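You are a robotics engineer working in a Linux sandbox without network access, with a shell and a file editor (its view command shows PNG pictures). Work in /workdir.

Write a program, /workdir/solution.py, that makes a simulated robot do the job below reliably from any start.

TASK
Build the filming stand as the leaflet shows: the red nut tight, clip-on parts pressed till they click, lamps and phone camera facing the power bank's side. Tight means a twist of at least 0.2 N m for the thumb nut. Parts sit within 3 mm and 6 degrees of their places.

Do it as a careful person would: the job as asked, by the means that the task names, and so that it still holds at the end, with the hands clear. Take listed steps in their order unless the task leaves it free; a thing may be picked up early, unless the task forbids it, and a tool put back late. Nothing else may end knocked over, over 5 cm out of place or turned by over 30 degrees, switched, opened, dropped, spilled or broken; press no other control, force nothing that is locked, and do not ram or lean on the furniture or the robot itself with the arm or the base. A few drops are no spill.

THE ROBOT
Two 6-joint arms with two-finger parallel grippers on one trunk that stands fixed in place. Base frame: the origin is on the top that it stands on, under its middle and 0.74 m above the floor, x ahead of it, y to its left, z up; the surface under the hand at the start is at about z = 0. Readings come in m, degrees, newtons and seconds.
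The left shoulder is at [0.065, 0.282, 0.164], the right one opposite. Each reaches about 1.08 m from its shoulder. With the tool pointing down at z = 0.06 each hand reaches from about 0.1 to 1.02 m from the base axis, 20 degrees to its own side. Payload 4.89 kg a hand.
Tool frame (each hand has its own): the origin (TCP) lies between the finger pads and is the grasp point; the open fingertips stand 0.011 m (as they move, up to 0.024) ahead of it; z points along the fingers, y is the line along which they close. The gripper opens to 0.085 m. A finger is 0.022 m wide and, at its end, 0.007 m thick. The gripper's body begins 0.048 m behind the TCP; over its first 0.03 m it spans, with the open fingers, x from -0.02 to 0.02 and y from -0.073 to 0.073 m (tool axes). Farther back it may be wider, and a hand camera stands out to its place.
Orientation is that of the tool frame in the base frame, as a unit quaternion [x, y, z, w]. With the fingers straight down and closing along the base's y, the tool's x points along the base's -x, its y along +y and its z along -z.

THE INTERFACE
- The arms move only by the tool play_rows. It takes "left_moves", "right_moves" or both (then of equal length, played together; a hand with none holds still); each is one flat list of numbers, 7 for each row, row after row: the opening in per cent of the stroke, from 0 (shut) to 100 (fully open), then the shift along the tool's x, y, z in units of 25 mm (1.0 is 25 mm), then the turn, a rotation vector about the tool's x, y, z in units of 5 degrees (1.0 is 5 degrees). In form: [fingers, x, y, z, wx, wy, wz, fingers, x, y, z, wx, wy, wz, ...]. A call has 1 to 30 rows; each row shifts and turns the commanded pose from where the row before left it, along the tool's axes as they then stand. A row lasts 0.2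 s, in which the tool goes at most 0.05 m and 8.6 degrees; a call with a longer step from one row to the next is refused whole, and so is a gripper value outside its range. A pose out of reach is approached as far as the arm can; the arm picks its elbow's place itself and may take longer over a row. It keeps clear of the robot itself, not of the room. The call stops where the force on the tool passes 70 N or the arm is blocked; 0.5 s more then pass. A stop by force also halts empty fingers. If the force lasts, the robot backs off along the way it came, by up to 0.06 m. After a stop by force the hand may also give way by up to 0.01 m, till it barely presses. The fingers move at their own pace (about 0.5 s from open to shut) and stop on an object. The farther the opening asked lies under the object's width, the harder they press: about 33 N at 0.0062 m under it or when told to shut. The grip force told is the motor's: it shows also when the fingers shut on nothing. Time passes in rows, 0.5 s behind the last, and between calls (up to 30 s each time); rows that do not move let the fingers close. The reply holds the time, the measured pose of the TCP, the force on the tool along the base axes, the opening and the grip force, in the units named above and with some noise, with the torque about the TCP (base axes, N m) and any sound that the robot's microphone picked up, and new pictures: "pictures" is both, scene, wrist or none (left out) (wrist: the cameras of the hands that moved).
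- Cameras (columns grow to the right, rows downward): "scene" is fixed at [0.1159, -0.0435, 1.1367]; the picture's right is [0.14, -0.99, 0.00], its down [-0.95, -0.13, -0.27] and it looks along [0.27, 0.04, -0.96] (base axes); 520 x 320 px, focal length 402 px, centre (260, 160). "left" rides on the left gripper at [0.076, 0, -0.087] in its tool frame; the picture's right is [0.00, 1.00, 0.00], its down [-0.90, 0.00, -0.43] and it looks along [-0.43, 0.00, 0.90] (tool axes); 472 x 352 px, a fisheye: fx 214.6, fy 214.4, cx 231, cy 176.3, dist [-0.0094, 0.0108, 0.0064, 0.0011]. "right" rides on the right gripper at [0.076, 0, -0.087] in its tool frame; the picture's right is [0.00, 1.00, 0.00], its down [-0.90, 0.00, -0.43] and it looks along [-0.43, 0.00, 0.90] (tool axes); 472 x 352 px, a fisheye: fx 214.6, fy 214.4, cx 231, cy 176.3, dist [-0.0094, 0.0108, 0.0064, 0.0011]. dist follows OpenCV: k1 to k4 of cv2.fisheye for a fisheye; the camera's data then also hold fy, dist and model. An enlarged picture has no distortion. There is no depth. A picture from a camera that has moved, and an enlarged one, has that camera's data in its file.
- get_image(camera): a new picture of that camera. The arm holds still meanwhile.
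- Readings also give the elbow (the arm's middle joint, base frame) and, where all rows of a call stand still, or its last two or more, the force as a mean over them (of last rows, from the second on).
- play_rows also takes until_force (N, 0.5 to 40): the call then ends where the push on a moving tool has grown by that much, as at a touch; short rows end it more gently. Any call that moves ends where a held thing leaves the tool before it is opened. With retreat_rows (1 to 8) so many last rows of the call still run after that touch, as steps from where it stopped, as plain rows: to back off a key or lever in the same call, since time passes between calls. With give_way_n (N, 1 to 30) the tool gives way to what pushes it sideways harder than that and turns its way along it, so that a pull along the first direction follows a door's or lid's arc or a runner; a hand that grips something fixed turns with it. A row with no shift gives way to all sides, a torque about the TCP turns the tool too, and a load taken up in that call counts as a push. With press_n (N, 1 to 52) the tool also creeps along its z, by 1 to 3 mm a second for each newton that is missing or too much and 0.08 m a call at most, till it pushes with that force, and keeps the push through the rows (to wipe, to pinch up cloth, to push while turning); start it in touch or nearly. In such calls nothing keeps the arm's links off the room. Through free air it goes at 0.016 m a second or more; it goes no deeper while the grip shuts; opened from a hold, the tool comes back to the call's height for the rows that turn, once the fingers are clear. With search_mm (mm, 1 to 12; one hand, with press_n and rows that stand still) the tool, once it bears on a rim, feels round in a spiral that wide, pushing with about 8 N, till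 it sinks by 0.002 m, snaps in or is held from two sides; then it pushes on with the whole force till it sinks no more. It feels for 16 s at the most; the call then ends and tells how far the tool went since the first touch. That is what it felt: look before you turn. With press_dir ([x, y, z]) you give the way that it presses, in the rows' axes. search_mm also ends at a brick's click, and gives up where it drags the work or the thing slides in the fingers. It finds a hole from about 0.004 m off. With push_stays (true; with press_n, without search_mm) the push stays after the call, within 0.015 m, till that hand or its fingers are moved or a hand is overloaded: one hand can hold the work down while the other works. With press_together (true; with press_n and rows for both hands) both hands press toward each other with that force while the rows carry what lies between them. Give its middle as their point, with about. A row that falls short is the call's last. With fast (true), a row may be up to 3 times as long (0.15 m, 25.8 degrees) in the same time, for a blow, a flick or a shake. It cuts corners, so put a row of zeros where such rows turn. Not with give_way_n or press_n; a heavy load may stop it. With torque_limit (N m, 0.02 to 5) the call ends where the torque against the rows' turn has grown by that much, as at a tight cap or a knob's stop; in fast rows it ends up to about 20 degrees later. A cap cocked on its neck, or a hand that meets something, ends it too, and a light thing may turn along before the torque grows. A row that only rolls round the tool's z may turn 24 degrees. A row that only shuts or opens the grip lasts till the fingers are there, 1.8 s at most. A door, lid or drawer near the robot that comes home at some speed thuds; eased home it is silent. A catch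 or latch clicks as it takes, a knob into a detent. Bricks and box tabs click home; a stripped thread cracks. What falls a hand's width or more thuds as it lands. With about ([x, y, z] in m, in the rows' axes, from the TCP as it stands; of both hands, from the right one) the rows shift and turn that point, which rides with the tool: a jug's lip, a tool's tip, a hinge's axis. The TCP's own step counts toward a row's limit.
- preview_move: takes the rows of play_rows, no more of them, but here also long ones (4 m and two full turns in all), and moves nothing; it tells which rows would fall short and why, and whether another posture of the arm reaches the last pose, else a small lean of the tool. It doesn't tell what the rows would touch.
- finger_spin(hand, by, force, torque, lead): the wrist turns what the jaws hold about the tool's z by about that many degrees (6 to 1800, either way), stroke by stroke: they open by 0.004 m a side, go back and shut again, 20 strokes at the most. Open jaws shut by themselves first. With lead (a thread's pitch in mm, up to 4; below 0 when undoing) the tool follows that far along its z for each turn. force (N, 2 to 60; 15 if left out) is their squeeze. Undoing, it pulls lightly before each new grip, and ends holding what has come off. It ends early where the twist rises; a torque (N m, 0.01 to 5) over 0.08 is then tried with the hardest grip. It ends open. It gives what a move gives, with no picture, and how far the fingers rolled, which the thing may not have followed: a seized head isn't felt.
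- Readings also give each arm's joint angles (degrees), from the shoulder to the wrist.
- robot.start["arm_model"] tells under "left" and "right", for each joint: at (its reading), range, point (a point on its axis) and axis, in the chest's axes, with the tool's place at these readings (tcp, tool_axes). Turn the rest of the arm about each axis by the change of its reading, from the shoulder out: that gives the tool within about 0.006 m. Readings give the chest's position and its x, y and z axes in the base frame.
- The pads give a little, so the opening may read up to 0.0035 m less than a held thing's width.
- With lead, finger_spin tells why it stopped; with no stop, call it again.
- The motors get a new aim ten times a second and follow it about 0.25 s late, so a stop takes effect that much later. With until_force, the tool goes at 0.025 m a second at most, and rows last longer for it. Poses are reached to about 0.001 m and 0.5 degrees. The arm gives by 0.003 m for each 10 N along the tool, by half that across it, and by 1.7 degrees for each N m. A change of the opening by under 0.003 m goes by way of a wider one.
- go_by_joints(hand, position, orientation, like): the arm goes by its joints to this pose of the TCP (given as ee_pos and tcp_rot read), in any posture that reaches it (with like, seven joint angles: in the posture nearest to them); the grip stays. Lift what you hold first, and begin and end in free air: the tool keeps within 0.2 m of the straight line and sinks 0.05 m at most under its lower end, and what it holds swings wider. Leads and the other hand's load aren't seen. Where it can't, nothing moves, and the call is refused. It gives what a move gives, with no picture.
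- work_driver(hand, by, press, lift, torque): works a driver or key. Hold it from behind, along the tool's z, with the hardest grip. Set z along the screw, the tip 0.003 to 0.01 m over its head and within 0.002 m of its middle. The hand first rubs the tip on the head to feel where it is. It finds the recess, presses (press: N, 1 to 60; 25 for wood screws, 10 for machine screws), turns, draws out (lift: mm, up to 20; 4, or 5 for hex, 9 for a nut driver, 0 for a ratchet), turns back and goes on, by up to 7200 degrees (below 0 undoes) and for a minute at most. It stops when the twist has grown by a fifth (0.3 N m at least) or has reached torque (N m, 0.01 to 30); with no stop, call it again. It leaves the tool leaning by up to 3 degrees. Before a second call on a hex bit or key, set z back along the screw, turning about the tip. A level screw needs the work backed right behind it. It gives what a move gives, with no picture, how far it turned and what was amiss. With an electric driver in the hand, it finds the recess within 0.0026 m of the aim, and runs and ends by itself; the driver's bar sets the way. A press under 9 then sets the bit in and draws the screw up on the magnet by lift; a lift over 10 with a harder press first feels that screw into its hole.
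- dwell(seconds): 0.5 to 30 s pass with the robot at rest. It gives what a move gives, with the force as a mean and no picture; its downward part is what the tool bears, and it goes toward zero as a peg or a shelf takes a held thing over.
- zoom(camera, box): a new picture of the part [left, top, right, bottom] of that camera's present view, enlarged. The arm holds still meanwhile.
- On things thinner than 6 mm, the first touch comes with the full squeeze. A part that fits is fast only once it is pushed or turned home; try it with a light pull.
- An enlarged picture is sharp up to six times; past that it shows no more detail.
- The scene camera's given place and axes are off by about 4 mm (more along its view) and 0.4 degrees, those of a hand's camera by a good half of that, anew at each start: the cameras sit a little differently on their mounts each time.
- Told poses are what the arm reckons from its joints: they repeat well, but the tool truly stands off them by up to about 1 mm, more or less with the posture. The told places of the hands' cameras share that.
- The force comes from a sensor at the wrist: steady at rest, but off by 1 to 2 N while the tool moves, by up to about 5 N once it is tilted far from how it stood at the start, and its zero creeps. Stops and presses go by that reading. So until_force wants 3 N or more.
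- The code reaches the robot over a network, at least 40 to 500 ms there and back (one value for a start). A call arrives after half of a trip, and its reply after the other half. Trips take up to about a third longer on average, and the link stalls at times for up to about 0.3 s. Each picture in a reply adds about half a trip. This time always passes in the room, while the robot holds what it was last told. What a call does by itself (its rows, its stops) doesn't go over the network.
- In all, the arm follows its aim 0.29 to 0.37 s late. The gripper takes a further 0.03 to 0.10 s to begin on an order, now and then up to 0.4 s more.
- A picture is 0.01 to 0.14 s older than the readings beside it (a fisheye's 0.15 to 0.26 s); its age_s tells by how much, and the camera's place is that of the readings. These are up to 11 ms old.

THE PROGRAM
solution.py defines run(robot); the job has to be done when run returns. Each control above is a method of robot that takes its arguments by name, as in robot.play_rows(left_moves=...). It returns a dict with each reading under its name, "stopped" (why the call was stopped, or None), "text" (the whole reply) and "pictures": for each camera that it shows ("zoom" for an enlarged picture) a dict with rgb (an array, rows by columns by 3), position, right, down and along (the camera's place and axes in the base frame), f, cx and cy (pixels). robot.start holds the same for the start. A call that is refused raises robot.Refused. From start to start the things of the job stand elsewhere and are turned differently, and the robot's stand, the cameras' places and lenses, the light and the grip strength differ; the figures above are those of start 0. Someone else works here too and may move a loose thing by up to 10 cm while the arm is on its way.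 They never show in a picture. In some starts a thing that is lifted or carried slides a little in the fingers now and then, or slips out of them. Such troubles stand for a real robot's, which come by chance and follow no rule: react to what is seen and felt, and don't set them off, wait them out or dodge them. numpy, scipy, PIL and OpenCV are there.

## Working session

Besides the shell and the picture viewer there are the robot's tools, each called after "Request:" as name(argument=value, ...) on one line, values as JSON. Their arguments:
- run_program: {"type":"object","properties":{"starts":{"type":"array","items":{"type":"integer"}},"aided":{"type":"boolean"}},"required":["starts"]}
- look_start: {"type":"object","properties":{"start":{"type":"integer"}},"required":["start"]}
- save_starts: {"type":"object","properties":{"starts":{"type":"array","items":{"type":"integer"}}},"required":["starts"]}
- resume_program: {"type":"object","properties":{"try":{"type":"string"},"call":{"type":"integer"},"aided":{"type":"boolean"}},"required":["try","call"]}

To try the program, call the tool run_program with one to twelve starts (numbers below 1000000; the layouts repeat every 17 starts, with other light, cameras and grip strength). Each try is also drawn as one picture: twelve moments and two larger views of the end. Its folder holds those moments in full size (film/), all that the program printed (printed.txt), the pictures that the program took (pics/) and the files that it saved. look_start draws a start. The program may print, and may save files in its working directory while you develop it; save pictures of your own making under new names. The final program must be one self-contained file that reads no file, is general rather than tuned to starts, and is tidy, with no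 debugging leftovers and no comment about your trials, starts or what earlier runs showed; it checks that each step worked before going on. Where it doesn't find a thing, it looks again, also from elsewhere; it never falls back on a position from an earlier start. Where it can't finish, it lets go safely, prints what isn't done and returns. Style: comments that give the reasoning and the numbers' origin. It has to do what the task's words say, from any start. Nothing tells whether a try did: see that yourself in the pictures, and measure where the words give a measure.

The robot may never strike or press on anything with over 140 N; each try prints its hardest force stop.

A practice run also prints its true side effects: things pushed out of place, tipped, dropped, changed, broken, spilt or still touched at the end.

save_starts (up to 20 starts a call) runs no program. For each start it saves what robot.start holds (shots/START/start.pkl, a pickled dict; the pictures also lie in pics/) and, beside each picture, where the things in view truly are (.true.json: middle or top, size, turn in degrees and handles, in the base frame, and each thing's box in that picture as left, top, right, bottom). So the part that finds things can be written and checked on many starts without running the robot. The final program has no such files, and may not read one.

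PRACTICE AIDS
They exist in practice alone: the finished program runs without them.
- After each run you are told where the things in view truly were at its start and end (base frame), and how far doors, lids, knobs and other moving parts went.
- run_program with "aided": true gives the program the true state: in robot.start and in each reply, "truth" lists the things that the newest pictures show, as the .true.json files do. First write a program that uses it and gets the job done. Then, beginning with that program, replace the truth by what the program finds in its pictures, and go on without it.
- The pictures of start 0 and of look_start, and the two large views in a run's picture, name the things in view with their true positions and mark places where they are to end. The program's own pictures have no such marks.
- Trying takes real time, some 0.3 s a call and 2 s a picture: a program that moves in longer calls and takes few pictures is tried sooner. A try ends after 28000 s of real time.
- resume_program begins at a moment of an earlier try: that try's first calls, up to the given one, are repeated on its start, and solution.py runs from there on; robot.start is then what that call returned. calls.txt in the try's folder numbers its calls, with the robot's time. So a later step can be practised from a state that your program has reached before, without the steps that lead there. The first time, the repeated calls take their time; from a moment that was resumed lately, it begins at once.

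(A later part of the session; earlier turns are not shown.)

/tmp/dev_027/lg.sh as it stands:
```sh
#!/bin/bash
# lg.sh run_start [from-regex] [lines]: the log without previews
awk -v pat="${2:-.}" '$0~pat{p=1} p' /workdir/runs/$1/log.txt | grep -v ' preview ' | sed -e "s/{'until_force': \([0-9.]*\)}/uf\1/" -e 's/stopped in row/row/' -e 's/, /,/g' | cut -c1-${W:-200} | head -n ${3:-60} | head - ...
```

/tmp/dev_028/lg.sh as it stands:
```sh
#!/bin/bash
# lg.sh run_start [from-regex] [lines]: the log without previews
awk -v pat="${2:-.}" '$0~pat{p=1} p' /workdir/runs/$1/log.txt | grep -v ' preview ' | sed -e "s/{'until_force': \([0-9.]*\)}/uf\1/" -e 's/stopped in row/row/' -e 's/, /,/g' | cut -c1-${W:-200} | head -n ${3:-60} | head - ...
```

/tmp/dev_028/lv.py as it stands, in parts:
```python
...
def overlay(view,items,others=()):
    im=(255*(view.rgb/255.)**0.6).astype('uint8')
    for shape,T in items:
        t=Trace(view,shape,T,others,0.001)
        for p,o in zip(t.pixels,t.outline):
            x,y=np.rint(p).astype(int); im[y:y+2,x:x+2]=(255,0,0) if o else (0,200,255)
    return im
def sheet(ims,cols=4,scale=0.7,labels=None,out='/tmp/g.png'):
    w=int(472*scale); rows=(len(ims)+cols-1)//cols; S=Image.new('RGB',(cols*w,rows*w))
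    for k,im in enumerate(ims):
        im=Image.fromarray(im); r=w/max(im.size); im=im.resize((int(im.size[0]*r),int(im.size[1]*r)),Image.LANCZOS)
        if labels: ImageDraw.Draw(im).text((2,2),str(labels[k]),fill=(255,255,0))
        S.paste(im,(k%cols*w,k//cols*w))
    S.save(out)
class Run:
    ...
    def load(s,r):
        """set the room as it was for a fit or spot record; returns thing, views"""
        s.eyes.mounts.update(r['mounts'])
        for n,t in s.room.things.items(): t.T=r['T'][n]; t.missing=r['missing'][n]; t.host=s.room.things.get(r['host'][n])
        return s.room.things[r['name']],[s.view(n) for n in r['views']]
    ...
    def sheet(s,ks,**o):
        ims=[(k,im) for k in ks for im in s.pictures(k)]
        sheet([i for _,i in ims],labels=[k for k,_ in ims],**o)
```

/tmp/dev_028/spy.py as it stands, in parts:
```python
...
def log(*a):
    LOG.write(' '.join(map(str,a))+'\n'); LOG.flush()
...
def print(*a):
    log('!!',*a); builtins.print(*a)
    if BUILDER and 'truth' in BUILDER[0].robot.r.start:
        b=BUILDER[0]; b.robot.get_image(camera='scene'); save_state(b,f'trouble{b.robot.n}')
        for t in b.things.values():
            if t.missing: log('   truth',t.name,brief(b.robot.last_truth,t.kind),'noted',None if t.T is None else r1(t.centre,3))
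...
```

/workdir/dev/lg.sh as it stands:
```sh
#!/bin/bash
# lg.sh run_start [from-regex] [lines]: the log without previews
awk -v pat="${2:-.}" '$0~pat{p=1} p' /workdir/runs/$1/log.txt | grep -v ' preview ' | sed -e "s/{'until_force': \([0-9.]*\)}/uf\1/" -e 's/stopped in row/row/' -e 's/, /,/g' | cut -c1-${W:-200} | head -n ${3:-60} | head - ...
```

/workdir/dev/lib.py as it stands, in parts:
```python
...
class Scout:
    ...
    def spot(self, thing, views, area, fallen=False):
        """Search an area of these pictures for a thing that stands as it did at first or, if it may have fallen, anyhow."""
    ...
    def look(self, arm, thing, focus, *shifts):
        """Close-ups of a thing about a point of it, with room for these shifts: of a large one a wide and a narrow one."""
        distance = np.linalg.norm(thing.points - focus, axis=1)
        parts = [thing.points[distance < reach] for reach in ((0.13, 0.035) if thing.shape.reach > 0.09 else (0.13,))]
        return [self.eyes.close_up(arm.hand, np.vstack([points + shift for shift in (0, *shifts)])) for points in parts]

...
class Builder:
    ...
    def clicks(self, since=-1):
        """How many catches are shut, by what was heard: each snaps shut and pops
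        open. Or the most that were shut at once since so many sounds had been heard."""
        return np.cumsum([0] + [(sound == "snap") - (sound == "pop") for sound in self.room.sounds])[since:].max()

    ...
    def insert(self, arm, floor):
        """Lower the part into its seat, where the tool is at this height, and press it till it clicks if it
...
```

Request:
run_program(starts=[93,94,95,96,97,98,100,101], aided=true)

```text
start 93: the program ran to its end; ended at 1320 s after 745 calls; force stops 0; side effects: none; picture: runs/030_start93/film.png
truly, at the start (base frame, m): cast foot middle [0.35, 0.049, 0.02], turned -81.0 degrees; power bank middle [0.122, 0.09, 0.011], turned -151.0 degrees; cross bar middle [0.506, -0.01, 0.022], turned -91.0 degrees; purple phone middle [0.443, 0.402, 0.043], turned -72.0 degrees; blue filter middle [0.373, 0.424, 0.044], turned -72.0 degrees; orange filter middle [0.398, 0.346, 0.044], turned -72.0 degrees; square column middle [0.488, 0.262, 0.074], turned 106.0 degrees; thumb nut middle [0.366, -0.376, 0.006], turned -26.0 degrees; phone cradle middle [0.27, 0.364, 0.016], turned 147.0 degrees; video lamp middle [0.299, -0.326, 0.033], turned -141.0 degrees; video lamp middle [0.512, -0.306, 0.033], turned 8.0 degrees; microphone middle [0.391, -0.163, 0.038], turned -1.0 degrees; foam windshield middle [0.232, -0.105, 0.02], turned 99.0 degrees; slotted block middle [0.425, 0.359, 0.014], turned -72.0 degrees; bar rest middle [0.506, -0.01, 0.006], turned -91.0 degrees; leaflet middle [0.688, 0.112, 0.133], turned -85.0 degrees
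truly, at the end (base frame, m): cast foot middle [0.35, 0.049, 0.02], turned -82.0 degrees; power bank middle [0.314, 0.044, 0.027], turned -82.0 degrees; cross bar middle [0.366, 0.051, 0.136], turned -81.0 degrees; purple phone middle [0.349, 0.048, 0.182], turned -81.0 degrees; blue filter middle [0.334, 0.17, 0.184], turned -81.0 degrees; orange filter middle [0.371, -0.071, 0.184], turned -82.0 degrees; square column middle [0.379, 0.054, 0.08], turned 98.0 degrees; thumb nut middle [0.379, 0.054, 0.14], turned 45.0 degrees; phone cradle middle [0.349, 0.049, 0.15], turned 99.0 degrees; video lamp middle [0.346, 0.172, 0.167], turned -81.0 degrees; video lamp middle [0.383, -0.069, 0.167], turned -81.0 degrees; microphone middle [0.39, -0.006, 0.172], turned -4.0 degrees; foam windshield middle [0.389, -0.006, 0.205], turned 96.0 degrees; slotted block middle [0.425, 0.359, 0.014], turned -72.0 degrees
The stand is built.

start 94: the program ran to its end; ended at 1271 s after 739 calls; force stops 0; side effects: none; picture: runs/030_start94/film.png
truly, at the start (base frame, m): cast foot middle [0.327, -0.038, 0.02], turned -154.0 degrees; power bank middle [0.632, 0.24, 0.011], turned -154.0 degrees; cross bar middle [0.493, -0.062, 0.022], turned -95.0 degrees; purple phone middle [0.437, 0.261, 0.043], turned -90.0 degrees; blue filter middle [0.377, 0.304, 0.044], turned -90.0 degrees; orange filter middle [0.377, 0.222, 0.044], turned -90.0 degrees; square column middle [0.188, 0.244, 0.064], turned -77.0 degrees; thumb nut middle [0.275, -0.284, 0.006], turned -179.0 degrees; phone cradle middle [0.201, 0.39, 0.016], turned 98.0 degrees; video lamp middle [0.352, -0.198, 0.033], turned 162.0 degrees; video lamp middle [0.507, -0.336, 0.033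], turned -42.0 degrees; microphone middle [0.403, -0.34, 0.038], turned 2.0 degrees; foam windshield middle [0.168, -0.011, 0.02], turned -4.0 degrees; leaflet middle [0.678, -0.115, 0.133], turned -86.0 degrees; bar rest middle [0.493, -0.062, 0.006], turned -95.0 degrees; slotted block middle [0.407, 0.226, 0.014], turned -90.0 degrees
truly, at the end (base frame, m): cast foot middle [0.327, -0.038, 0.02], turned -154.0 degrees; power bank middle [0.311, -0.006, 0.027], turned -155.0 degrees; cross bar middle [0.334, -0.053, 0.136], turned -155.0 degrees; purple phone middle [0.326, -0.038, 0.182], turned -155.0 degrees; blue filter middle [0.438, 0.012, 0.184], turned -155.0 degrees; orange filter middle [0.217, -0.093, 0.184], turned -154.0 degrees; square column middle [0.34, -0.065, 0.08], turned -155.0 degrees; thumb nut middle [0.34, -0.065, 0.14], turned -124.0 degrees; phone cradle middle [0.326, -0.037, 0.15], turned -155.0 degrees; video lamp middle [0.223, -0.104, 0.167], turned -154.0 degrees; video lamp middle [0.443, 0.001, 0.167], turned -155.0 degrees; microphone middle [0.286, -0.092, 0.172], turned 32.0 degrees; foam windshield middle [0.286, -0.092, 0.205], turned -43.0 degrees
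The stand is built.

start 95: the program ran to its end; ended at 1484 s after 965 calls; force stops 0; side effects: none; picture: runs/030_start95/film.png
truly, at the start (base frame, m): cast foot middle [0.223, -0.002, 0.02], turned -39.0 degrees; power bank middle [0.275, 0.489, 0.011], turned 52.0 degrees; cross bar middle [0.479, 0.016, 0.022], turned -87.0 degrees; purple phone middle [0.438, 0.366, 0.043], turned -94.0 degrees; blue filter middle [0.381, 0.413, 0.044], turned -94.0 degrees; orange filter middle [0.375, 0.331, 0.044], turned -94.0 degrees; square column middle [0.384, 0.056, 0.064], turned -47.0 degrees; thumb nut middle [0.466, -0.221, 0.006], turned 13.0 degrees; phone cradle middle [0.172, 0.307, 0.016], turned 2.0 degrees; video lamp middle [0.172, -0.199, 0.033], turned 106.0 degrees; video lamp middle [0.303, -0.229, 0.033], turned 52.0 degrees; microphone middle [0.125, -0.33, 0.038], turned -82.0 degrees; foam windshield middle [0.458, -0.307, 0.02], turned 101.0 degrees; slotted block middle [0.405, 0.333, 0.014], turned -94.0 degrees; leaflet middle [0.678, -0.014, 0.133], turned -78.0 degrees; bar rest middle [0.479, 0.016, 0.006], turned -87.0 degrees
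truly, at the end (base frame, m): cast foot middle [0.223, -0.002, 0.02], turned -39.0 degrees; power bank middle [0.2, -0.029, 0.027], turned -39.0 degrees; cross bar middle [0.233, 0.011, 0.136], turned -39.0 degrees; purple phone middle [0.222, -0.003, 0.182], turned -39.0 degrees; blue filter middle [0.13, 0.078, 0.184], turned 141.0 degrees; orange filter middle [0.319, -0.076, 0.184], turned 141.0 degrees; square column middle [0.242, 0.022, 0.08], turned -39.0 degrees; thumb nut middle [0.242, 0.021, 0.14], turned 36.0 degrees; phone cradle middle [0.222, -0.003, 0.15], turned -39.0 degrees; video lamp middle [0.326, -0.067, 0.167], turned -39.0 degrees; video lamp middle [0.137, 0.087, 0.167], turned -39.0 degrees; microphone middle [0.289, -0.016, 0.172], turned -76.0 degrees; foam windshield middle [0.289, -0.016, 0.205], turned 161.0 degrees
Trying again: the fingers closed to 0 mm at the windshield.
Trying again: the blue filter slipped out of the fingers.
The stand is built.

start 96: the program ran to its end; ended at 1202 s after 738 calls; force stops 0; side effects: none; picture: runs/030_start96/film.png
truly, at the start (base frame, m): cast foot middle [0.294, -0.017, 0.02], turned 1.0 degrees; power bank middle [0.117, 0.285, 0.011], turned 43.0 degrees; cross bar middle [0.543, -0.213, 0.018], turned -90.0 degrees; purple phone middle [0.526, 0.177, 0.043], turned -104.0 degrees; blue filter middle [0.479, 0.233, 0.044], turned -104.0 degrees; orange filter middle [0.458, 0.154, 0.044], turned -104.0 degrees; square column middle [0.363, 0.088, 0.064], turned 88.0 degrees; thumb nut middle [0.367, -0.135, 0.006], turned 59.0 degrees; phone cradle middle [0.25, 0.121, 0.016], turned -140.0 degrees; video lamp middle [0.375, -0.198, 0.033], turned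 -16.0 degrees; video lamp middle [0.101, -0.258, 0.033], turned -29.0 degrees; microphone middle [0.232, -0.362, 0.038], turned 44.0 degrees; foam windshield middle [0.404, -0.361, 0.02], turned 24.0 degrees; leaflet middle [0.696, -0.111, 0.133], turned -89.0 degrees; slotted block middle [0.488, 0.15, 0.014], turned -104.0 degrees; bar rest middle [0.496, -0.101, 0.006], turned -91.0 degrees
truly, at the end (base frame, m): cast foot middle [0.294, -0.017, 0.02], turned 1.0 degrees; power bank middle [0.295, -0.054, 0.027], turned 1.0 degrees; cross bar middle [0.294, -0.001, 0.136], turned 0.0 degrees; purple phone middle [0.294, -0.018, 0.182], turned 0.0 degrees; blue filter middle [0.172, -0.014, 0.184], turned -179.0 degrees; orange filter middle [0.416, -0.014, 0.184], turned -180.0 degrees; square column middle [0.293, 0.013, 0.08], turned 91.0 degrees; thumb nut middle [0.293, 0.013, 0.14], turned 62.0 degrees; phone cradle middle [0.294, -0.018, 0.15], turned -180.0 degrees; video lamp middle [0.416, -0.002, 0.167], turned 0.0 degrees; video lamp middle [0.172, -0.003, 0.167], turned 1.0 degrees; microphone middle [0.354, 0.014, 0.172], turned 88.0 degrees; foam windshield middle [0.354, 0.014, 0.205], turned 71.0 degrees
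The stand is built.

start 97: the program ran to its end; ended at 1938 s after 1049 calls; force stops 0; side effects: none; picture: runs/030_start97/film.png
truly, at the start (base frame, m): cast foot middle [0.221, 0.056, 0.02], turned -174.0 degrees; power bank middle [0.184, 0.256, 0.011], turned 11.0 degrees; cross bar middle [0.505, -0.032, 0.02], turned -84.0 degrees; purple phone middle [0.396, 0.32, 0.043], turned -89.0 degrees; blue filter middle [0.335, 0.362, 0.044], turned -89.0 degrees; orange filter middle [0.336, 0.28, 0.044], turned -89.0 degrees; square column middle [0.161, 0.346, 0.064], turned -147.0 degrees; thumb nut middle [0.092, -0.06, 0.006], turned -56.0 degrees; phone cradle middle [0.382, 0.098, 0.016], turned 164.0 degrees; video lamp middle [0.493, -0.438, 0.033], turned 82.0 degrees; video lamp middle [0.193, -0.27, 0.033], turned 48.0 degrees; microphone middle [0.313, -0.235, 0.038], turned -151.0 degrees; foam windshield middle [0.158, -0.129, 0.02], turned 13.0 degrees; leaflet middle [0.669, -0.019, 0.133], turned -92.0 degrees; slotted block middle [0.366, 0.285, 0.014], turned -89.0 degrees; bar rest middle [0.462, -0.046, 0.006], turned -87.0 degrees
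truly, at the end (base frame, m): cast foot middle [0.221, 0.056, 0.02], turned -174.0 degrees; power bank middle [0.216, 0.092, 0.027], turned 6.0 degrees; cross bar middle [0.222, 0.04, 0.136], turned -174.0 degrees; purple phone middle [0.22, 0.057, 0.182], turned -174.0 degrees; blue filter middle [0.342, 0.066, 0.184], turned -174.0 degrees; orange filter middle [0.1, 0.039, 0.184], turned -174.0 degrees; square column middle [0.224, 0.026, 0.08], turned -174.0 degrees; thumb nut middle [0.224, 0.026, 0.14], turned -84.0 degrees; phone cradle middle [0.22, 0.057, 0.15], turned -174.0 degrees; video lamp middle [0.343, 0.055, 0.167], turned -174.0 degrees; video lamp middle [0.101, 0.028, 0.167], turned -174.0 degrees; microphone middle [0.164, 0.019, 0.172], turned -88.0 degrees; foam windshield middle [0.164, 0.019, 0.205], turned -8.0 degrees
Trying again: the bar slipped out of the fingers.
Trying again: the nut stands otherwise than was planned for.
Trying again: the nut slipped out of the fingers.
The stand is built.

start 98: the program ran to its end; ended at 1374 s after 781 calls; force stops 0; side effects: none; picture: runs/030_start98/film.png
truly, at the start (base frame, m): cast foot middle [0.151, 0.159, 0.02], turned 76.0 degrees; power bank middle [0.549, 0.224, 0.011], turned 140.0 degrees; cross bar middle [0.534, -0.094, 0.022], turned -95.0 degrees; purple phone middle [0.365, 0.198, 0.043], turned -97.0 degrees; blue filter middle [0.31, 0.248, 0.044], turned -97.0 degrees; orange filter middle [0.301, 0.166, 0.044], turned -97.0 degrees; square column middle [0.431, 0.383, 0.064], turned 100.0 degrees; thumb nut middle [0.389, 0.008, 0.006], turned 91.0 degrees; phone cradle middle [0.358, -0.063, 0.016], turned -20.0 degrees; video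 lamp middle [0.4, -0.319, 0.033], turned 11.0 degrees; video lamp middle [0.253, -0.089, 0.033], turned 71.0 degrees; microphone middle [0.45, -0.217, 0.038], turned -159.0 degrees; foam windshield middle [0.263, -0.167, 0.02], turned 72.0 degrees; leaflet middle [0.707, -0.051, 0.133], turned -89.0 degrees; bar rest middle [0.501, -0.081, 0.006], turned -87.0 degrees
truly, at the end (base frame, m): cast foot middle [0.151, 0.16, 0.02], turned 76.0 degrees; power bank middle [0.186, 0.15, 0.027], turned 76.0 degrees; cross bar middle [0.135, 0.164, 0.136], turned 75.0 degrees; purple phone middle [0.152, 0.159, 0.182], turned 75.0 degrees; blue filter middle [0.117, 0.042, 0.184], turned -105.0 degrees; orange filter middle [0.18, 0.278, 0.184], turned -105.0 degrees; square column middle [0.122, 0.167, 0.08], turned 76.0 degrees; thumb nut middle [0.122, 0.167, 0.14], turned 61.0 degrees; phone cradle middle [0.152, 0.159, 0.15], turned 75.0 degrees; video lamp middle [0.105, 0.045, 0.167], turned 75.0 degrees; video lamp middle [0.168, 0.281, 0.167], turned 75.0 degrees; microphone middle [0.136, 0.225, 0.172], turned -91.0 degrees; foam windshield middle [0.136, 0.225, 0.205], turned 129.0 degrees; slotted block middle [0.331, 0.167, 0.014], turned -97.0 degrees
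Trying again: the fingers closed to 0 mm at the power bank.
The stand is built.

start 100: the program ran to its end; ended at 1221 s after 698 calls; force stops 0; side effects: none; picture: runs/030_start100/film.png
truly, at the start (base frame, m): cast foot middle [0.231, 0.085, 0.02], turned 83.0 degrees; power bank middle [0.324, 0.336, 0.011], turned 94.0 degrees; cross bar middle [0.564, -0.091, 0.019], turned -89.0 degrees; purple phone middle [0.463, 0.362, 0.043], turned -88.0 degrees; blue filter middle [0.401, 0.403, 0.044], turned -88.0 degrees; orange filter middle [0.404, 0.321, 0.044], turned -88.0 degrees; square column middle [0.216, 0.367, 0.064], turned -48.0 degrees; thumb nut middle [0.348, -0.114, 0.006], turned 161.0 degrees; phone cradle middle [0.309, 0.477, 0.016], turned -129.0 degrees; video lamp middle [0.45, -0.212, 0.033], turned -97.0 degrees; video lamp middle [0.217, -0.122, 0.033], turned -170.0 degrees; microphone middle [0.328, -0.205, 0.038], turned 96.0 degrees; foam windshield middle [0.51, -0.384, 0.02], turned -106.0 degrees; leaflet middle [0.719, -0.021, 0.133], turned -88.0 degrees; bar rest middle [0.561, 0.054, 0.006], turned -89.0 degrees; slotted block middle [0.434, 0.326, 0.014], turned -88.0 degrees
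truly, at the end (base frame, m): cast foot middle [0.23, 0.085, 0.02], turned 83.0 degrees; power bank middle [0.266, 0.08, 0.027], turned 83.0 degrees; cross bar middle [0.215, 0.087, 0.136], turned 83.0 degrees; purple phone middle [0.232, 0.085, 0.182], turned 83.0 degrees; blue filter middle [0.214, -0.036, 0.184], turned -97.0 degrees; orange filter middle [0.241, 0.206, 0.184], turned -97.0 degrees; square column middle [0.201, 0.088, 0.08], turned -7.0 degrees; thumb nut middle [0.201, 0.088, 0.14], turned 154.0 degrees; phone cradle middle [0.232, 0.085, 0.15], turned -97.0 degrees; video lamp middle [0.202, -0.035, 0.167], turned 83.0 degrees; video lamp middle [0.23, 0.208, 0.167], turned 83.0 degrees; microphone middle [0.207, 0.148, 0.172], turned 118.0 degrees; foam windshield middle [0.207, 0.148, 0.205], turned -46.0 degrees
The stand is built.

start 101: the program ran to its end; ended at 1950 s after 1038 calls; force stops 0; side effects: none; picture: runs/030_start101/film.png
truly, at the start (base frame, m): cast foot middle [0.28, 0.038, 0.02], turned 93.0 degrees; power bank middle [0.139, 0.077, 0.011], turned 98.0 degrees; cross bar middle [0.485, -0.163, 0.02], turned -78.0 degrees; purple phone middle [0.399, 0.314, 0.043], turned -81.0 degrees; blue filter middle [0.333, 0.347, 0.044], turned -81.0 degrees; orange filter middle [0.346, 0.266, 0.044], turned -81.0 degrees; square column middle [0.187, 0.389, 0.064], turned 25.0 degrees; thumb nut middle [0.408, -0.395, 0.006], turned 161.0 degrees; phone cradle middle [0.196, 0.267, 0.016], turned -36.0 degrees; video lamp middle [0.204, -0.227, 0.033], turned -126.0 degrees; video lamp middle [0.242, -0.112, 0.033], turned -86.0 degrees; microphone middle [0.291, -0.215, 0.038], turned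 4.0 degrees; foam windshield middle [0.062, -0.271, 0.02], turned 68.0 degrees; leaflet middle [0.662, -0.021, 0.133], turned -91.0 degrees; bar rest middle [0.496, -0.035, 0.006], turned -95.0 degrees; slotted block middle [0.375, 0.275, 0.014], turned -81.0 degrees
truly, at the end (base frame, m): cast foot middle [0.28, 0.038, 0.02], turned 93.0 degrees; power bank middle [0.316, 0.039, 0.027], turned 93.0 degrees; cross bar middle [0.264, 0.037, 0.136], turned 92.0 degrees; purple phone middle [0.281, 0.038, 0.182], turned 92.0 degrees; blue filter middle [0.281, -0.085, 0.184], turned -88.0 degrees; orange filter middle [0.272, 0.158, 0.184], turned -88.0 degrees; square column middle [0.25, 0.036, 0.08], turned 3.0 degrees; thumb nut middle [0.25, 0.036, 0.14], turned 139.0 degrees; phone cradle middle [0.281, 0.037, 0.15], turned -88.0 degrees; video lamp middle [0.27, -0.085, 0.167], turned 92.0 degrees; video lamp middle [0.261, 0.159, 0.167], turned 92.0 degrees; microphone middle [0.247, 0.096, 0.172], turned 55.0 degrees; foam windshield middle [0.247, 0.096, 0.205], turned 94.0 degrees
Trying again: the power bank slipped out of the fingers.
Trying again: the power bank slipped out of the fingers.
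Trying again: the power bank slipped out of the fingers.
Trying again: the nut slipped out of the fingers.
Trying again: the blue filter slipped out of the fingers.
The stand is built.
```

```bash
cd /workdir; cp -r dev /tmp/dev_030; cat > dev/brief.sh <<'E'
#!/bin/bash
for d in "$@"; do echo "--- $d"; grep -v ' preview \|look[0-9]\|  spot.*True.*truth\|^   truth\|bar rest.*WRONG' /workdir/runs/$d/log.txt | sed -e 's/#[0-9]* t[0-9]* [lr] .*\(\[.snap.*\|\[.pop.*\|\[.th.*\|\[.cr.*\)/\1/' | grep -v '^   #' | sed -e 's/ off .*//; s/ firm.*//; s/ [0-9]*s clicks.*//; s/ call / /; s/picked .* \(left\|right\) tilt/\1/; s/inserted: left/in/; s/Trying again: the //; s/  */ /g' | tr -d "[]'" | tr '\n' ';' | cut -c1-1500 ; done
E
chmod +x dev/brief.sh; dev/brief.sh $(cd runs; ls -d 030_*) | head -c 10000
```

```text
--- 030_start100
== power bank 40; left 0/0; in 0.7;== column 84; right 0/0; snap; in 0.0;== bar 133; right 0/4; in 0.3;== nut 185; right 0/0; in 6.5; pop; snap; twist 0.26 282;== cradle 286; right 15/15; snap; in 0.0;== microphone 332; right 0/0; snap; in 0.0;== left lamp 373; right 0/0; snap; in 0.0;== right lamp 416; right 0/0; snap; in 0.0;== windshield 460; right 0/0; snap; in 0.0;== blue filter 513; left 0/1; in -0.4;== orange filter 578; left 0/0; in -1.1;== phone 642; left 0/0; in -0.4;!! The stand is built.;END 698;
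--- 030_start101
== power bank 40; left 0/0;!! power bank slipped out of the fingers.; right 150/30 pinch #102 w43.9 F0.0, 1.7, -1.5; put down False 105; hand over... 105; left 30/67; handed True 129;!! power bank slipped out of the fingers.; left 180/0 pinch #177 w43.9 F-0.1, 0.3, 0.0;!! power bank slipped out of the fingers.; left 180/0 pinch #217 w43.9 F-0.3, 0.1, 0.0; put down False 220; hand over... 220; right 15/61; handed True 247; in 1.3;== column 281; right 15/15; snap; in 0.0;== bar 334; right 0/3; in 0.5;== nut 390; right 0/0; thud;!! nut slipped out of the fingers.; right 0/0; in 6.9; pop; snap; twist 0.27 538;== cradle 542; right 0/0; snap; in 0.0;== microphone 584; right 0/0; snap; in 0.0;== left lamp 628; right 0/0; snap; in 0.0;== right lamp 673; right 45/45; pop; snap; in 0.0; press column 722; snap;== windshield 759; left 15/15; snap; in 0.0;== blue filter 812; left 0/0;!! blue filter slipped out of the fingers.; left 0/0; in -0.4;== orange filter 907; left 0/0; in -0.4;== phone 970; left 0/0; in 6.1;!! The stand is built.;END 1038;
--- 030_start93
== power bank 40; left 0/0; in 0.8;== column 90; left 0/0; snap; in 0.0;== bar 136; left 0/0; in 0.3;== nut 186; right 0/0; in 7.3; pop; snap; pop; snap; twist 0.26 274;== cradle 278; right 0/0; snap; in 0.0;== microphone 320; right 0/0; snap; in 0.0;== left lamp 361; left 0/0; snap; in 0.0;== right lamp 416; right 0/0; snap; pop; in 0.0; press column 457; press right lamp 488; snap;== windshield 511; right 0/0; snap; in 0.0;== blue filter 559; left 0/0; in -0.6;== orange filter 619; left 0/0; in -1.1;== phone 679; left 0/0; in 2.9;!! The stand is built.;END 745;
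--- 030_start94
== power bank 40; left 0/0; in 0.8;== column 89; left 0/0; snap; in 0.0;== bar 147; right 0/0; in 1.4;== nut 204; right 0/0; in 6.2; pop; snap; pop; snap; twist 0.28 298;== cradle 302; right 15/15; snap; in 0.0;== microphone 353; right 0/0; snap; in 0.0;== left lamp 400; right 0/0; snap; in 0.0;== right lamp 443; right 0/0; snap; in 0.0;== windshield 495; right 0/0; snap; in 0.0;== blue filter 553; left 0/0; in -0.5;== orange filter 619; right 0/0; in -1.8;== phone 683; left 0/0; in -0.9;!! The stand is built.;END 739;
--- 030_start95
 spot bar 1.38, 0.43 20v True 0.481, 0.015, 0.016 yaw -87 lean 1 *** WRONG 6 mm 0 deg; spot orange filter 0.59, 0.47 20v True 0.375, 0.335, 0.044 yaw 91 lean 0 *** WRONG 4 mm 5 deg;== power bank 40; left 15/15; in 1.1;== column 89; left 0/0; snap; in 0.0;== bar 138; left 0/1; in 1.7;== nut 188; right 0/0; in 7.0; pop; snap; twist 0.25 285;== cradle 289; right 0/0; snap; in 0.0;== microphone 336; left 15/15 pinch #454 w16.0 F2.1, -0.7, 0.2; put down True 480; left 0/0; snap; in 0.0;== left lamp 525; left 0/0; pop; snap; in 0.0; press column 571; snap;== right lamp 592; right 0/0; snap; in 0.0;== windshield 638;!! fingers closed to 0 mm at the windshield.; right 0/0; snap; in 0.0;== blue filter 724; left 0/0;!! blue filter slipped out of the fingers.; left 0/0; in -1.5;== orange filter 830; left 0/0; in -0.7;== phone 904; left 0/0; in -0.2;!! The stand is built.;END 965;
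--- 030_start96
== power bank 40; right 15/15; in 0.5;== column 98; left 0/0; snap; in 0.0;== bar 145; right 0/17; in 0.7;== nut 203; right 0/1; in 7.0; pop; snap; twist 0.25 295;== cradle 299; right 0/0; snap; in 0.0;== microphone 344; left 0/0; snap; in 0.0;== left lamp 393; left 0/0; snap; in 0.0;== right lamp 445; right 0/0; snap; in 0.0;== windshield 496; right 0/0; snap; in 0.0;== blue filter 547; left 0/0; in -1.1;== orange filter 610; left 0/0; in -1.0;== phone 676; left 0/0; in -1.1;!! The stand is built.;END 738;
--- 030_start97
 spot column 0.09, 0.16 20v False yaw 0 lean 0 *** WRONG 999 mm 0 deg; spot column -0.04, -0.04, 0.01, 0.01 4v False yaw 0 lean 0 truth (0.161, 0.346, 0.064, -147.0, tilt, 0, 0.0, 0.128); spot column 0.1, 0.19, 0.11, 0.16 3v False yaw 0 lean 0 truth (0.161, 0.346, 0.064, -147.0, tilt, 0, 0.0, 0.128);== power bank 128; left 15/15; in 0.5;== column 177; right 0/0; snap; in 0.0;== bar 229; left 0/17; thud;!! bar slipped out of the fingers.; left 0/0; in 0.5;== nut 343;!! nut stands otherwise than was planned for.; right 15/15; put down True 394; right 0/0;!! nut slipped out of the fingers.; right 0/0; in 6.9; pop; snap; pop; snap; twist 0.26 519;== cradle 523; left 15/15; snap; in 0.0;== microphone 572; right 0/0; snap; in 0.0;== left lamp 621; right 0/0; snap; in 0.0;== right lamp 669; left 0/0; snap; in 0.0;== windshield 721; right 0/0; snap; in 0.0;== blue filter 766; left 0/0; in -1.5;== orange filter 828; left 0/0; in -1.2;== phone 890; left 0/0; pop; snap; pop; snap; in 16.5;!! The stand is built.;END 1049;
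--- 030_start98
== power bank 40;!! fingers closed to 0 mm at the power bank.; left 0/0; in -0.3;== column 130; left 0/1; snap; in 0.0;== bar 183; right 0/0; in 1.7;== nut 251; left 0/0; in 6.9; pop; snap; pop; snap; pop; snap; twist 0.29 350;== cradle 354; right 0/0; snap; in 0.0;== microphone 396; right 0/1; snap; in 0.0;== left lamp 437; right 0/0; snap; in 0.0;== right lamp 481; right 0/0; snap, pop; in 0.0; press column 528; snap;== windshield 548; right 0/0; snap; in 0.0;== blue filter 598; left 0/0; in -0.4;== orange filter 657; right 0/0; in -1.5;== phone 719; left 0/0; in 0.0;!! The stand is built.;END 781;
```

```bash
cd /workdir; W=210 dev/lg.sh 030_start101 '== power' 36
```

```text
== power bank call 40 303s clicks 0
  look0 power bank: [-0.3,-0.3,0.2] [0.0,0.0,0.1] score 0.92 sup 0.81 seen 0.88 f854
  picked power bank left tilt 0/0 firm #55 w43.9 F[0.0,0.4,-0.0]
   #59 t92 l  p[170.9,64.8,91.4] F[0.5,0.0,0.0] M[0.0,0.05,0.0] w0.0 row 8: the held thing left the tool 
!! Trying again: the power bank slipped out of the fingers.
   truth power bank [([0.133,0.08,0.011],81.0,'tilt',0,[0.0,0.022])] noted [0.171,0.065,0.071]
  spot power bank [[1.23,0.44],[1.36,0.65]] 3v True [0.132,0.079,0.011] yaw 81 lean 180 truth [([0.133,0.08,0.011],81.0,'tilt',0,[0.0,0.022])]
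  spot power bank [[1.53,0.49],[1.6,0.68]] 6v True [0.132,0.079,0.012] yaw 81 lean 180 truth [([0.133,0.08,0.011],81.0,'tilt',0,[0.0,0.022])]
  look1 power bank: [0.5,1.4,0.2] [0.0,0.0,0.0] score 0.94 sup 0.94 seen 1.00 f811
  picked power bank right tilt 150/30 pinch #102 w43.9 F[0.0,1.7,-1.5]
  look2 power bank held: True [-0.0,0.2,0.4] [0.0,-0.0,-0.0] score 0.94 sup 0.93 seen 0.44 fit 2/10
  put down False 105
  hand over... 105
  look3 power bank held: True [0.1,0.1,0.1] [0.0,-0.0,-0.0] score 0.89 sup 0.85 seen 0.44 fit 2/10
  picked power bank left tilt 30/67 firm #125 w43.9 F[0.9,0.3,2.1]
  handed True 129
  look4 power bank held: True [-0.0,-0.2,-0.2] [-0.0,-0.0,0.0] score 0.96 sup 0.97 seen 0.65 fit 2/10
  look5 foot: [-0.2,0.7,-0.2] [0.0,0.0,-0.0] score 0.71 sup 0.66 seen 0.66 f1055
   #137 t246 l  p[317.3,16.8,81.9] F[-0.7,-0.1,-1.1] M[0.1,-0.11,-0.02] w0.0 row 8: the held thing left the tool 
!! Trying again: the power bank slipped out of the fingers.
   truth power bank [([0.316,0.04,0.027],93.0,'tilt',180,[0.016,0.038])] noted [0.316,0.039,0.059]
  spot power bank [[0.28,0.2],[1.88,0.88]] 3v True [0.314,0.04,0.029] yaw 92 lean 180 truth [([0.316,0.04,0.027],93.0,'tilt',180,[0.016,0.038])]
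  spot power bank [[0.25,0.18],[2.04,0.84]] 6v True [0.314,0.04,0.028] yaw 92 lean 180 truth [([0.316,0.04,0.027],93.0,'tilt',180,[0.016,0.038])]
  look6 power bank: [-0.0,0.5,-0.1] [0.0,0.0,-0.1] score 0.95 sup 0.74 seen 0.76 f862
  picked power bank left tilt 180/0 pinch #177 w43.9 F[-0.1,0.3,0.0]
   #178 t343 l  p[314.8,39.7,80.2] F[-0.3,0.2,-0.2] M[0.0,-0.01,-0.01] w0.0 row 8: the held thing left the tool 
!! Trying again: the power bank slipped out of the fingers.
   truth power bank [([0.315,0.04,0.027],93.0,'tilt',180,[0.016,0.038])] noted [0.315,0.04,0.057]
  spot power bank [[0.27,0.2],[1.92,0.89]] 3v True [0.314,0.04,0.029] yaw -88 lean 180 truth [([0.315,0.04,0.027],93.0,'tilt',180,[0.016,0.038])]
  spot power bank [[0.24,0.17],[2.04,0.84]] 6v True [0.314,0.04,0.028] yaw 93 lean 180 truth [([0.315,0.04,0.027],93.0,'tilt',180,[0.016,0.038])]
  look7 power bank: [0.1,0.4,0.1] [-0.0,-0.0,-0.0] score 0.95 sup 0.79 seen 0.76 f863
  picked power bank left tilt 180/0 pinch #217 w43.9 F[-0.3,0.1,0.0]
  look8 power bank held: True [0.0,0.0,0.1] [-0.0,-0.1,0.0] score 0.89 sup 0.81 seen 0.85 fit 2/10
  put down False 220
  hand over... 220
  look9 power bank held: True [0.0,0.0,0.1] [-0.0,-0.0,-0.0] score 0.86 sup 0.70 seen 0.85 fit 2/10
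```

```bash
cd /workdir; export OMP_NUM_THREADS=1 OPENBLAS_NUM_THREADS=1; cat > /tmp/a.py <<'E'
import sys,time; sys.path.insert(0,'/workdir/dev')
from lv import *
ims=[];lab=[]
for run in ('028_start88','030_start101'):
    R=Run(run); seq=[]
    for n,v in sorted(R.views.items()):
        t=[(x.get('tilt')) for x in v['truth'] if x['name']=='power bank']
        if t and (not seq or abs(seq[-1][1]-t[0])>20): seq.append((n,t[0]))
    print(run,seq)
    for r in [r for r in R.spots if r['name']=='power bank' and r['fallen']][1::2][:2]:
        th,views=R.load(r)
        for v in views[3:6]: ims.append(overlay(v,[(th.shape,r['after'])])); lab.append(f"{run[-3:]} {v.n} {[x.get('tilt') for x in v.truth if x['name']=='power bank'][:1]}")
sheet(ims,3,0.8,lab)
E
timeout 200 python3 /tmp/a.py; cat dev/p8_find.py
```

```text
028_start88 [(1, 0), (126, 84), (149, 180)]
030_start101 [(1, 0), (116, 84), (134, 180), (232, 76), (253, 0)]
# ----------------------------------------------------------------------------
# Finding a thing whose place is not known: very many poses are guessed and rated
# roughly, the best are improved by small random changes, and then fitted properly
# ----------------------------------------------------------------------------

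TABLE = (0.0, -0.58, 0.72, 0.58)  # the part of the table that is searched: x and y, from and to
SAMPLES = 256                     # so many points on a shape's faces and on its edges rate a pose at the most
BINS = 6                          # an edge's direction in a picture is told to 30 degrees


def scatter(count):
    """Points in the unit square of which any first few lie evenly (the R2 sequence)."""
    return np.arange(1, count + 1)[:, None] * (0.7548776662, 0.5698402910) % 1


def sphere(count):
    height, angle = 2 * scatter(count)[:, 0] - 1, 2 * np.pi * scatter(count)[:, 1]
    return np.column_stack([np.sqrt(1 - height ** 2)[:, None] * np.column_stack([np.cos(angle), np.sin(angle)]), height])


DIRECTIONS = sphere(300)  # about 12 degrees apart
FLIPS = np.array([(-1, -1, 1), (1, -1, -1), (-1, 1, -1)])  # half turns about z, x and y


@functools.cache
def aspects(shape):
    """For each direction, what is seen of a shape from there (about its centre): points on the faces,
    on the edges and a step along these; the faces' solids; and what each of the points counts."""
    points, solids, weights = [], [], []
    for d in DIRECTIONS:
        eye, across = shape.centre + (0.3 + shape.reach) * d, unit(np.cross(d, (0.3, 0.5, 0.8)))
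        rays = shape.centre + shape.reach * (2 * scatter(2500) - 1) @ [across, np.cross(d, across)] - eye
        depth, solid = shape.first_hit(eye, eye + rays, 0.0)
        hits = np.flatnonzero(np.isfinite(depth))
        faces = np.resize(hits, SAMPLES)
        p, tangent, outline = shape.edges(eye)
        weight = np.linalg.norm(np.cross(tangent, d), axis=1) * np.where(outline, 1.0, 0.5)
        edges = np.searchsorted(np.cumsum(weight), scatter(SAMPLES)[:, 0] * weight.sum())
        points.append([eye + depth[faces, None] * rays[faces], p[edges], p[edges] + MM * tangent[edges]])
        solids.append(solid[faces])
        weights.append((len(hits), weight.sum()))
    return (np.array(points) - shape.centre).astype(np.float32), np.array(solids), weights / np.mean(weights, axis=0)


class Clues:
    """What one view says for and against a shape at each pixel, given the other things."""

    def __init__(self, view, shape, others):
        self.view, self.shape = view, shape
        self.depth = view.backdrop(others)
        names, self.layer = np.unique(shape.tints, return_inverse=True)
        # A tint counts for a pose only where nothing else accounts for it, and its absence against.
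        shown = np.array([view.tints[name] for name in names], np.float32) / 255
        news = [0 if name in ("pale", "bright", "glass") else view.open_table([(s, T) for s, T in others if {name, "ink"} & set(s.tints)])
                for name in names]
        self.faces = np.array([tint * new - (1 - tint) for tint, new in zip(shown, news)])

    def rate(self, R, at, count):
        """For poses (axes, centre): the evidence summed over so many samples, and how much was in view."""
        view, (points, solids, weights) = self.view, aspects(self.shape)
        k = (np.einsum("nij,ni->nj", R, view.eye - at) @ DIRECTIONS.T).argmax(1)
        axes = (view.T[:3, :3].T @ R).transpose(0, 2, 1).astype(np.float32)
        local = points[k, :, :count] @ axes[:, None] + apply(inv(view.T), at).astype(np.float32)[:, None, None]
        pixels = local[..., :2] / np.maximum(local[..., 2:], 0.01) * view.f + view.centre.astype(np.float32)
        along = pixels[:, 2] - pixels[:, 1]
        bins = np.rint(np.arctan2(along[..., 1], along[..., 0]) * (BINS / np.pi)).astype(int) % BINS
        column, row = (np.clip(pixels[:, :2, :, i] + 0.5, 0, view.size[i] - 1).astype(int) for i in (0, 1))
        depth = self.depth[row, column]
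        seen = local[:, :2, :, 2] < depth + 0.006
        faces = self.faces[self.layer[solids[k, :count]], row[:, 0], column[:, 0]] * seen[:, 0]
        edges = (view.creases[bins, row[:, 1], column[:, 1]] / np.float32(128) - 0.4) * seen[:, 1]
        # Edges count only as far as the tints between them are right.
        right = 1 + np.minimum(faces, 0).sum(1) / (seen[:, 0].sum(1) + 1e-9)
        return weights[k, 0] * faces.mean(1) + weights[k, 1] * edges.mean(1) * right, (depth > 0).mean((1, 2))


def rate(clues, R, at, count):
    """The mean evidence for each pose in the views that show it; one view alone isn't trusted in full."""
    total, views = np.zeros(len(at)), np.ones(len(at))
    for clue in clues:
        near = clue.view.shows(at, clue.shape.reach)
        if near.any():
            evidence, framed = clue.rate(R[near], at[near], count)
            total[near] += evidence
            views[near] += framed
    return total / views


class Relief:
    """A map of the height of the highest of these things, or of the table."""

    def __init__(self, things):
        self.upper = np.zeros((450, 540), np.float32)
        for shape, T in things:
            points = apply(T, shape.skin(0.003))
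            np.maximum.at(self.upper, self.cells(points), points[:, 2])
        self.lower = cv2.erode(self.upper, np.ones((5, 5)))

    @staticmethod
    def cells(points):
        return tuple(np.clip((points[..., k] + margin) / 0.003, 0, size - 1).astype(int)
                     for k, margin, size in ((0, 0.3, 450), (1, 0.8, 540)))

    def sunk(self, points):
        """How deep each point lies under the map, at least and at most."""
        cells = self.cells(points)
        return [heights[cells] - points[..., 2] for heights in (self.lower, self.upper)]


def guesses(shape, clues, others, area, rests, yaws):
    """The likeliest poses of a shape, the best first. It stands as in one of the rests,
    turned within the yaws, or without rests it lies in any way on anything."""
    dice = np.random.default_rng(0)
    skin = dice.permutation(shape.skin(0.006) - shape.centre)[:150].astype(np.float32)
    # It may lie under the bar as well as on it, but nothing stays on the steep leaflet, whose print looks like the parts.
    level = [(s, T) for s, T in others if s is not SHAPES["leaflet"]]
    low = [(s, T) for s, T in level if T[2, 3] < 0.1 and s is not SHAPES["bar"]]
    grounds = [] if rests else [Relief(level), Relief(low)]

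    def sunk(R, at):
        points = skin @ R.transpose(0, 2, 1).astype(np.float32) + at[:, None].astype(np.float32)
        return np.array([ground.sunk(points) for ground in grounds])

    def draw(xy):
        count = len(xy)
        spin = Rotation.from_rotvec(np.outer(dice.uniform(*yaws, count), (0, 0, 1)))
        if rests:
            rest = np.array(rests)[dice.integers(len(rests), size=count)]
            return spin.as_matrix() @ rest[:, :3, :3], np.column_stack([xy, rest[:, 2, :3] @ shape.centre + rest[:, 2, 3]])
        # Half of the guesses lie flat on a face, the others lean.
        lean = Rotation.from_rotvec(dice.normal(0, 25 * DEG, (count, 3)) * dice.integers(2, size=(count, 1)))
        R = (spin * lean * Rotation.create_group("O")[dice.integers(24, size=count)]).as_matrix()
        heights = sunk(R, np.pad(xy, ((0, 0), (0, 1)))).max(-1).reshape(4, count)
        return R, np.column_stack([xy, np.choose(dice.integers(4, size=count), heights)])

    def distinct(R, at, ratings, count, distance, angle):
        chosen, free = [], np.ones(len(at), bool)
        while len(chosen) < count and free.any():
            chosen.append(np.where(free, ratings, -np.inf).argmax())
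            free &= ((np.linalg.norm(at - at[chosen[-1]], axis=1) > distance)
                     | ((R * R[chosen[-1]]).sum((1, 2)) < 1 + 2 * np.cos(angle) - 1e-6))
        return R[chosen], at[chosen]

    size = min(shape.reach, 0.06)
    effort = 1 if rests else 3
    R, at = draw(area[:2] + scatter(12000 * effort) * np.subtract(area[2:], area[:2]))
    sites = distinct(R, at, rate(clues, R, at, 24), 12 * effort, 0.7 * size, np.pi)[1]
    sites = [draw(site[:2] + dice.normal(0, 0.004 + size / 4, (700 * effort, 2))) for site in sites]
    sites = [distinct(R, at, rate(clues, R, at, 32), 4 + 2 * effort, 0.01, 25 * DEG) for R, at in sites]
    R, at = (np.concatenate(column) for column in zip(*sites))
    shift, turn = ((1, 1, 0), (0, 0, 1)) if rests else ((1, 1, 1), (1, 1, 1))
    for k, step in enumerate(np.geomspace(0.006, 0.0006, 16)):
        if k == 8 and np.ptp(yaws) > np.pi:  # The parts look much the same turned round or over, so that is tried with the best.
            over = [(R[:4] * signs, at[:4] + (R[:4] - R[:4] * signs) @ skin.mean(0)) for signs in FLIPS[:1 if rests else 3]]
            R, at = (np.concatenate(column) for column in zip((R, at), *over))
        steps = step * dice.uniform(0.3, 1.3, (len(at), 32, 1)) * (np.arange(32) > 0)[:, None]
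        turns = (steps * dice.normal(size=(len(at), 32, 3)) * turn).reshape(-1, 3) * 1.5 / shape.reach
        R = Rotation.from_rotvec(turns).as_matrix() @ np.repeat(R, 32, axis=0)
        at = (at[:, None] + steps * dice.normal(size=(len(at), 32, 3)) * shift).reshape(-1, 3)
        ratings = rate(clues, R, at, 64 if k < 11 else 128)
        if grounds:  # It doesn't hover, and only a little of it can sink into a slot.
            least, most = sunk(R, at).swapaxes(0, 1)
            ratings -= 30 * (np.maximum(least, 0).mean(-1) + np.maximum(-most.max(-1) - 0.002, 0)).min(0)
        best = ratings.reshape(-1, 32).argmax(1) + 32 * np.arange(len(at) // 32)
        R, at = distinct(R[best], at[best], ratings[best], max(8, int(0.78 * len(best))), 0.004, 10 * DEG)
    return [pose(a, Rotation.from_matrix(r).as_rotvec()) @ pose(-shape.centre) for r, a in zip(R, at)]


def likeness(shape, T, views, others=()):
    """0 to 1: how well the pictures show each of the shape's tints where it should be."""
    skin, shares = shape.skin(0.004), {}
    points = apply(T, skin)
    for view in views:
        pixels = view.project(points)
        seen = view.inside(pixels)
        seen[seen] = ~view.blocked(points[seen], others)
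        if seen.any():
            eye = apply(inv(T), view.eye)
            depth, solid = shape.first_hit(eye, skin[seen], 0.0)
            # Points near the outline are left out: a ray must pass through 1.5 mm of the thing.
            solid_enough = np.isfinite(depth) & np.isfinite(shape.first_hit(eye, skin[seen], 0.7 * MM)[0])
            for tint in set(shape.tints[solid[solid_enough]]):
                at = pixels[seen][solid_enough & (shape.tints[solid] == tint)]
                shares.setdefault(tint, []).extend(sample(view.tints[tint], at) / 255)
    weights = [min(len(values), 20) for values in shares.values()]
    return np.average([np.mean(values) for values in shares.values()], weights=weights) if shares else 0.0


def laid_level(thing, T):
    """The pose into which a thing at T would settle on a level surface at its lowest point."""
    middle, hull = thing.skin.mean(0), ConvexHull(thing.skin).equations
    down = hull[:, :3] @ T[:3, :3].T
    angles = np.arccos(np.clip(-down[:, 2], -1, 1))
    # Of the faces of its hull that are nearly below, it takes the one that lets its middle sink lowest.
    k = (-hull @ (*middle, 1) + 0.002 * angles + (angles > angles.min() + 20 * DEG)).argmin()
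    centre = apply(T, middle)
    T = pose(centre, unit(np.cross(down[k], (0, 0, -1))) * angles[k]) @ pose(-centre) @ T
    low = apply(T, thing.skin)[:, 2].min()
    return raised(T, -low) if low < 0.005 else T


def settle(thing, T, views, others, askew):
    """The fit of a thing that stands level, or else lies askew, within a few mm of the pose T."""
    shape = thing.shape
    turn, spans = 0.003 / shape.reach, dict(x=0.003, y=0.003, z=0.0004)
    if askew:
        spans.update(z=0.003, rx=2 * turn, ry=turn)
    if not shape.round.all() or not askew and abs(T[2, 2]) < 0.9:
        spans.update(rz=turn)
    axes = pose(apply(T, shape.centre), turn_of(T) if askew else (0, 0, 0))
    return Fit(shape, T, views, freedoms(axes, **spans), others, searched=0)


def locate(thing, views, others, area, rests, decoys):
    """The likeliest pose of the thing in these pictures, with its rank and its merit (0 to 1).
    The decoys are places at which a close look has not shown it as it seemed to lie."""
    shape, found = thing.shape, []
    clues, yaws = [Clues(view, shape, others) for view in views], (-np.pi, np.pi)
    if thing.kind == "leaflet":  # it stands at the back and faces the robot
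        area, yaws = (0.5, *area[1:]), (-130 * DEG, -50 * DEG)
    for guess in guesses(shape, clues, others, area, rests, yaws):
        near = [view for view in views if view.shows(apply(guess, shape.centre), shape.reach)]
        for start, askew in [(guess, thing.kind == "bar")] if rests else [(laid_level(thing, guess), False), (guess, True)]:
            fit = settle(thing, start, near, others, askew)
            points = apply(fit.T, thing.skin)
            gaps = np.min([np.full(len(points), 1.0)] + [s.distance(apply(inv(T), points)) for s, T in others], axis=0)
            # It can't be inside anything, and only leans where it has something to lean on.
            trust = 1 - 0.6 * ramp(np.mean(gaps < -0.002), 0.03, 0.3)
            trust *= 1 if rests or not askew else 0.95 if gaps.min() < 0.004 else 0.7
            rating = trust * rate(clues, fit.T[None, :3, :3], apply(fit.T, shape.centre)[None], SAMPLES)[0]
            merit = fit.score * likeness(shape, fit.T, near, others)
            merit *= 0.7 ** sum(np.linalg.norm(apply(fit.T, shape.centre) - decoy) < 0.04 for decoy in decoys)
            # Where nothing tells top from bottom, it is taken to be upright.
            found.append((rating * np.sqrt(merit) * (1 + 0.03 * fit.T[2, 2]), merit * min(1.0, rating / 0.3), fit.T))
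    return max(found, key=lambda find: find[0])
```

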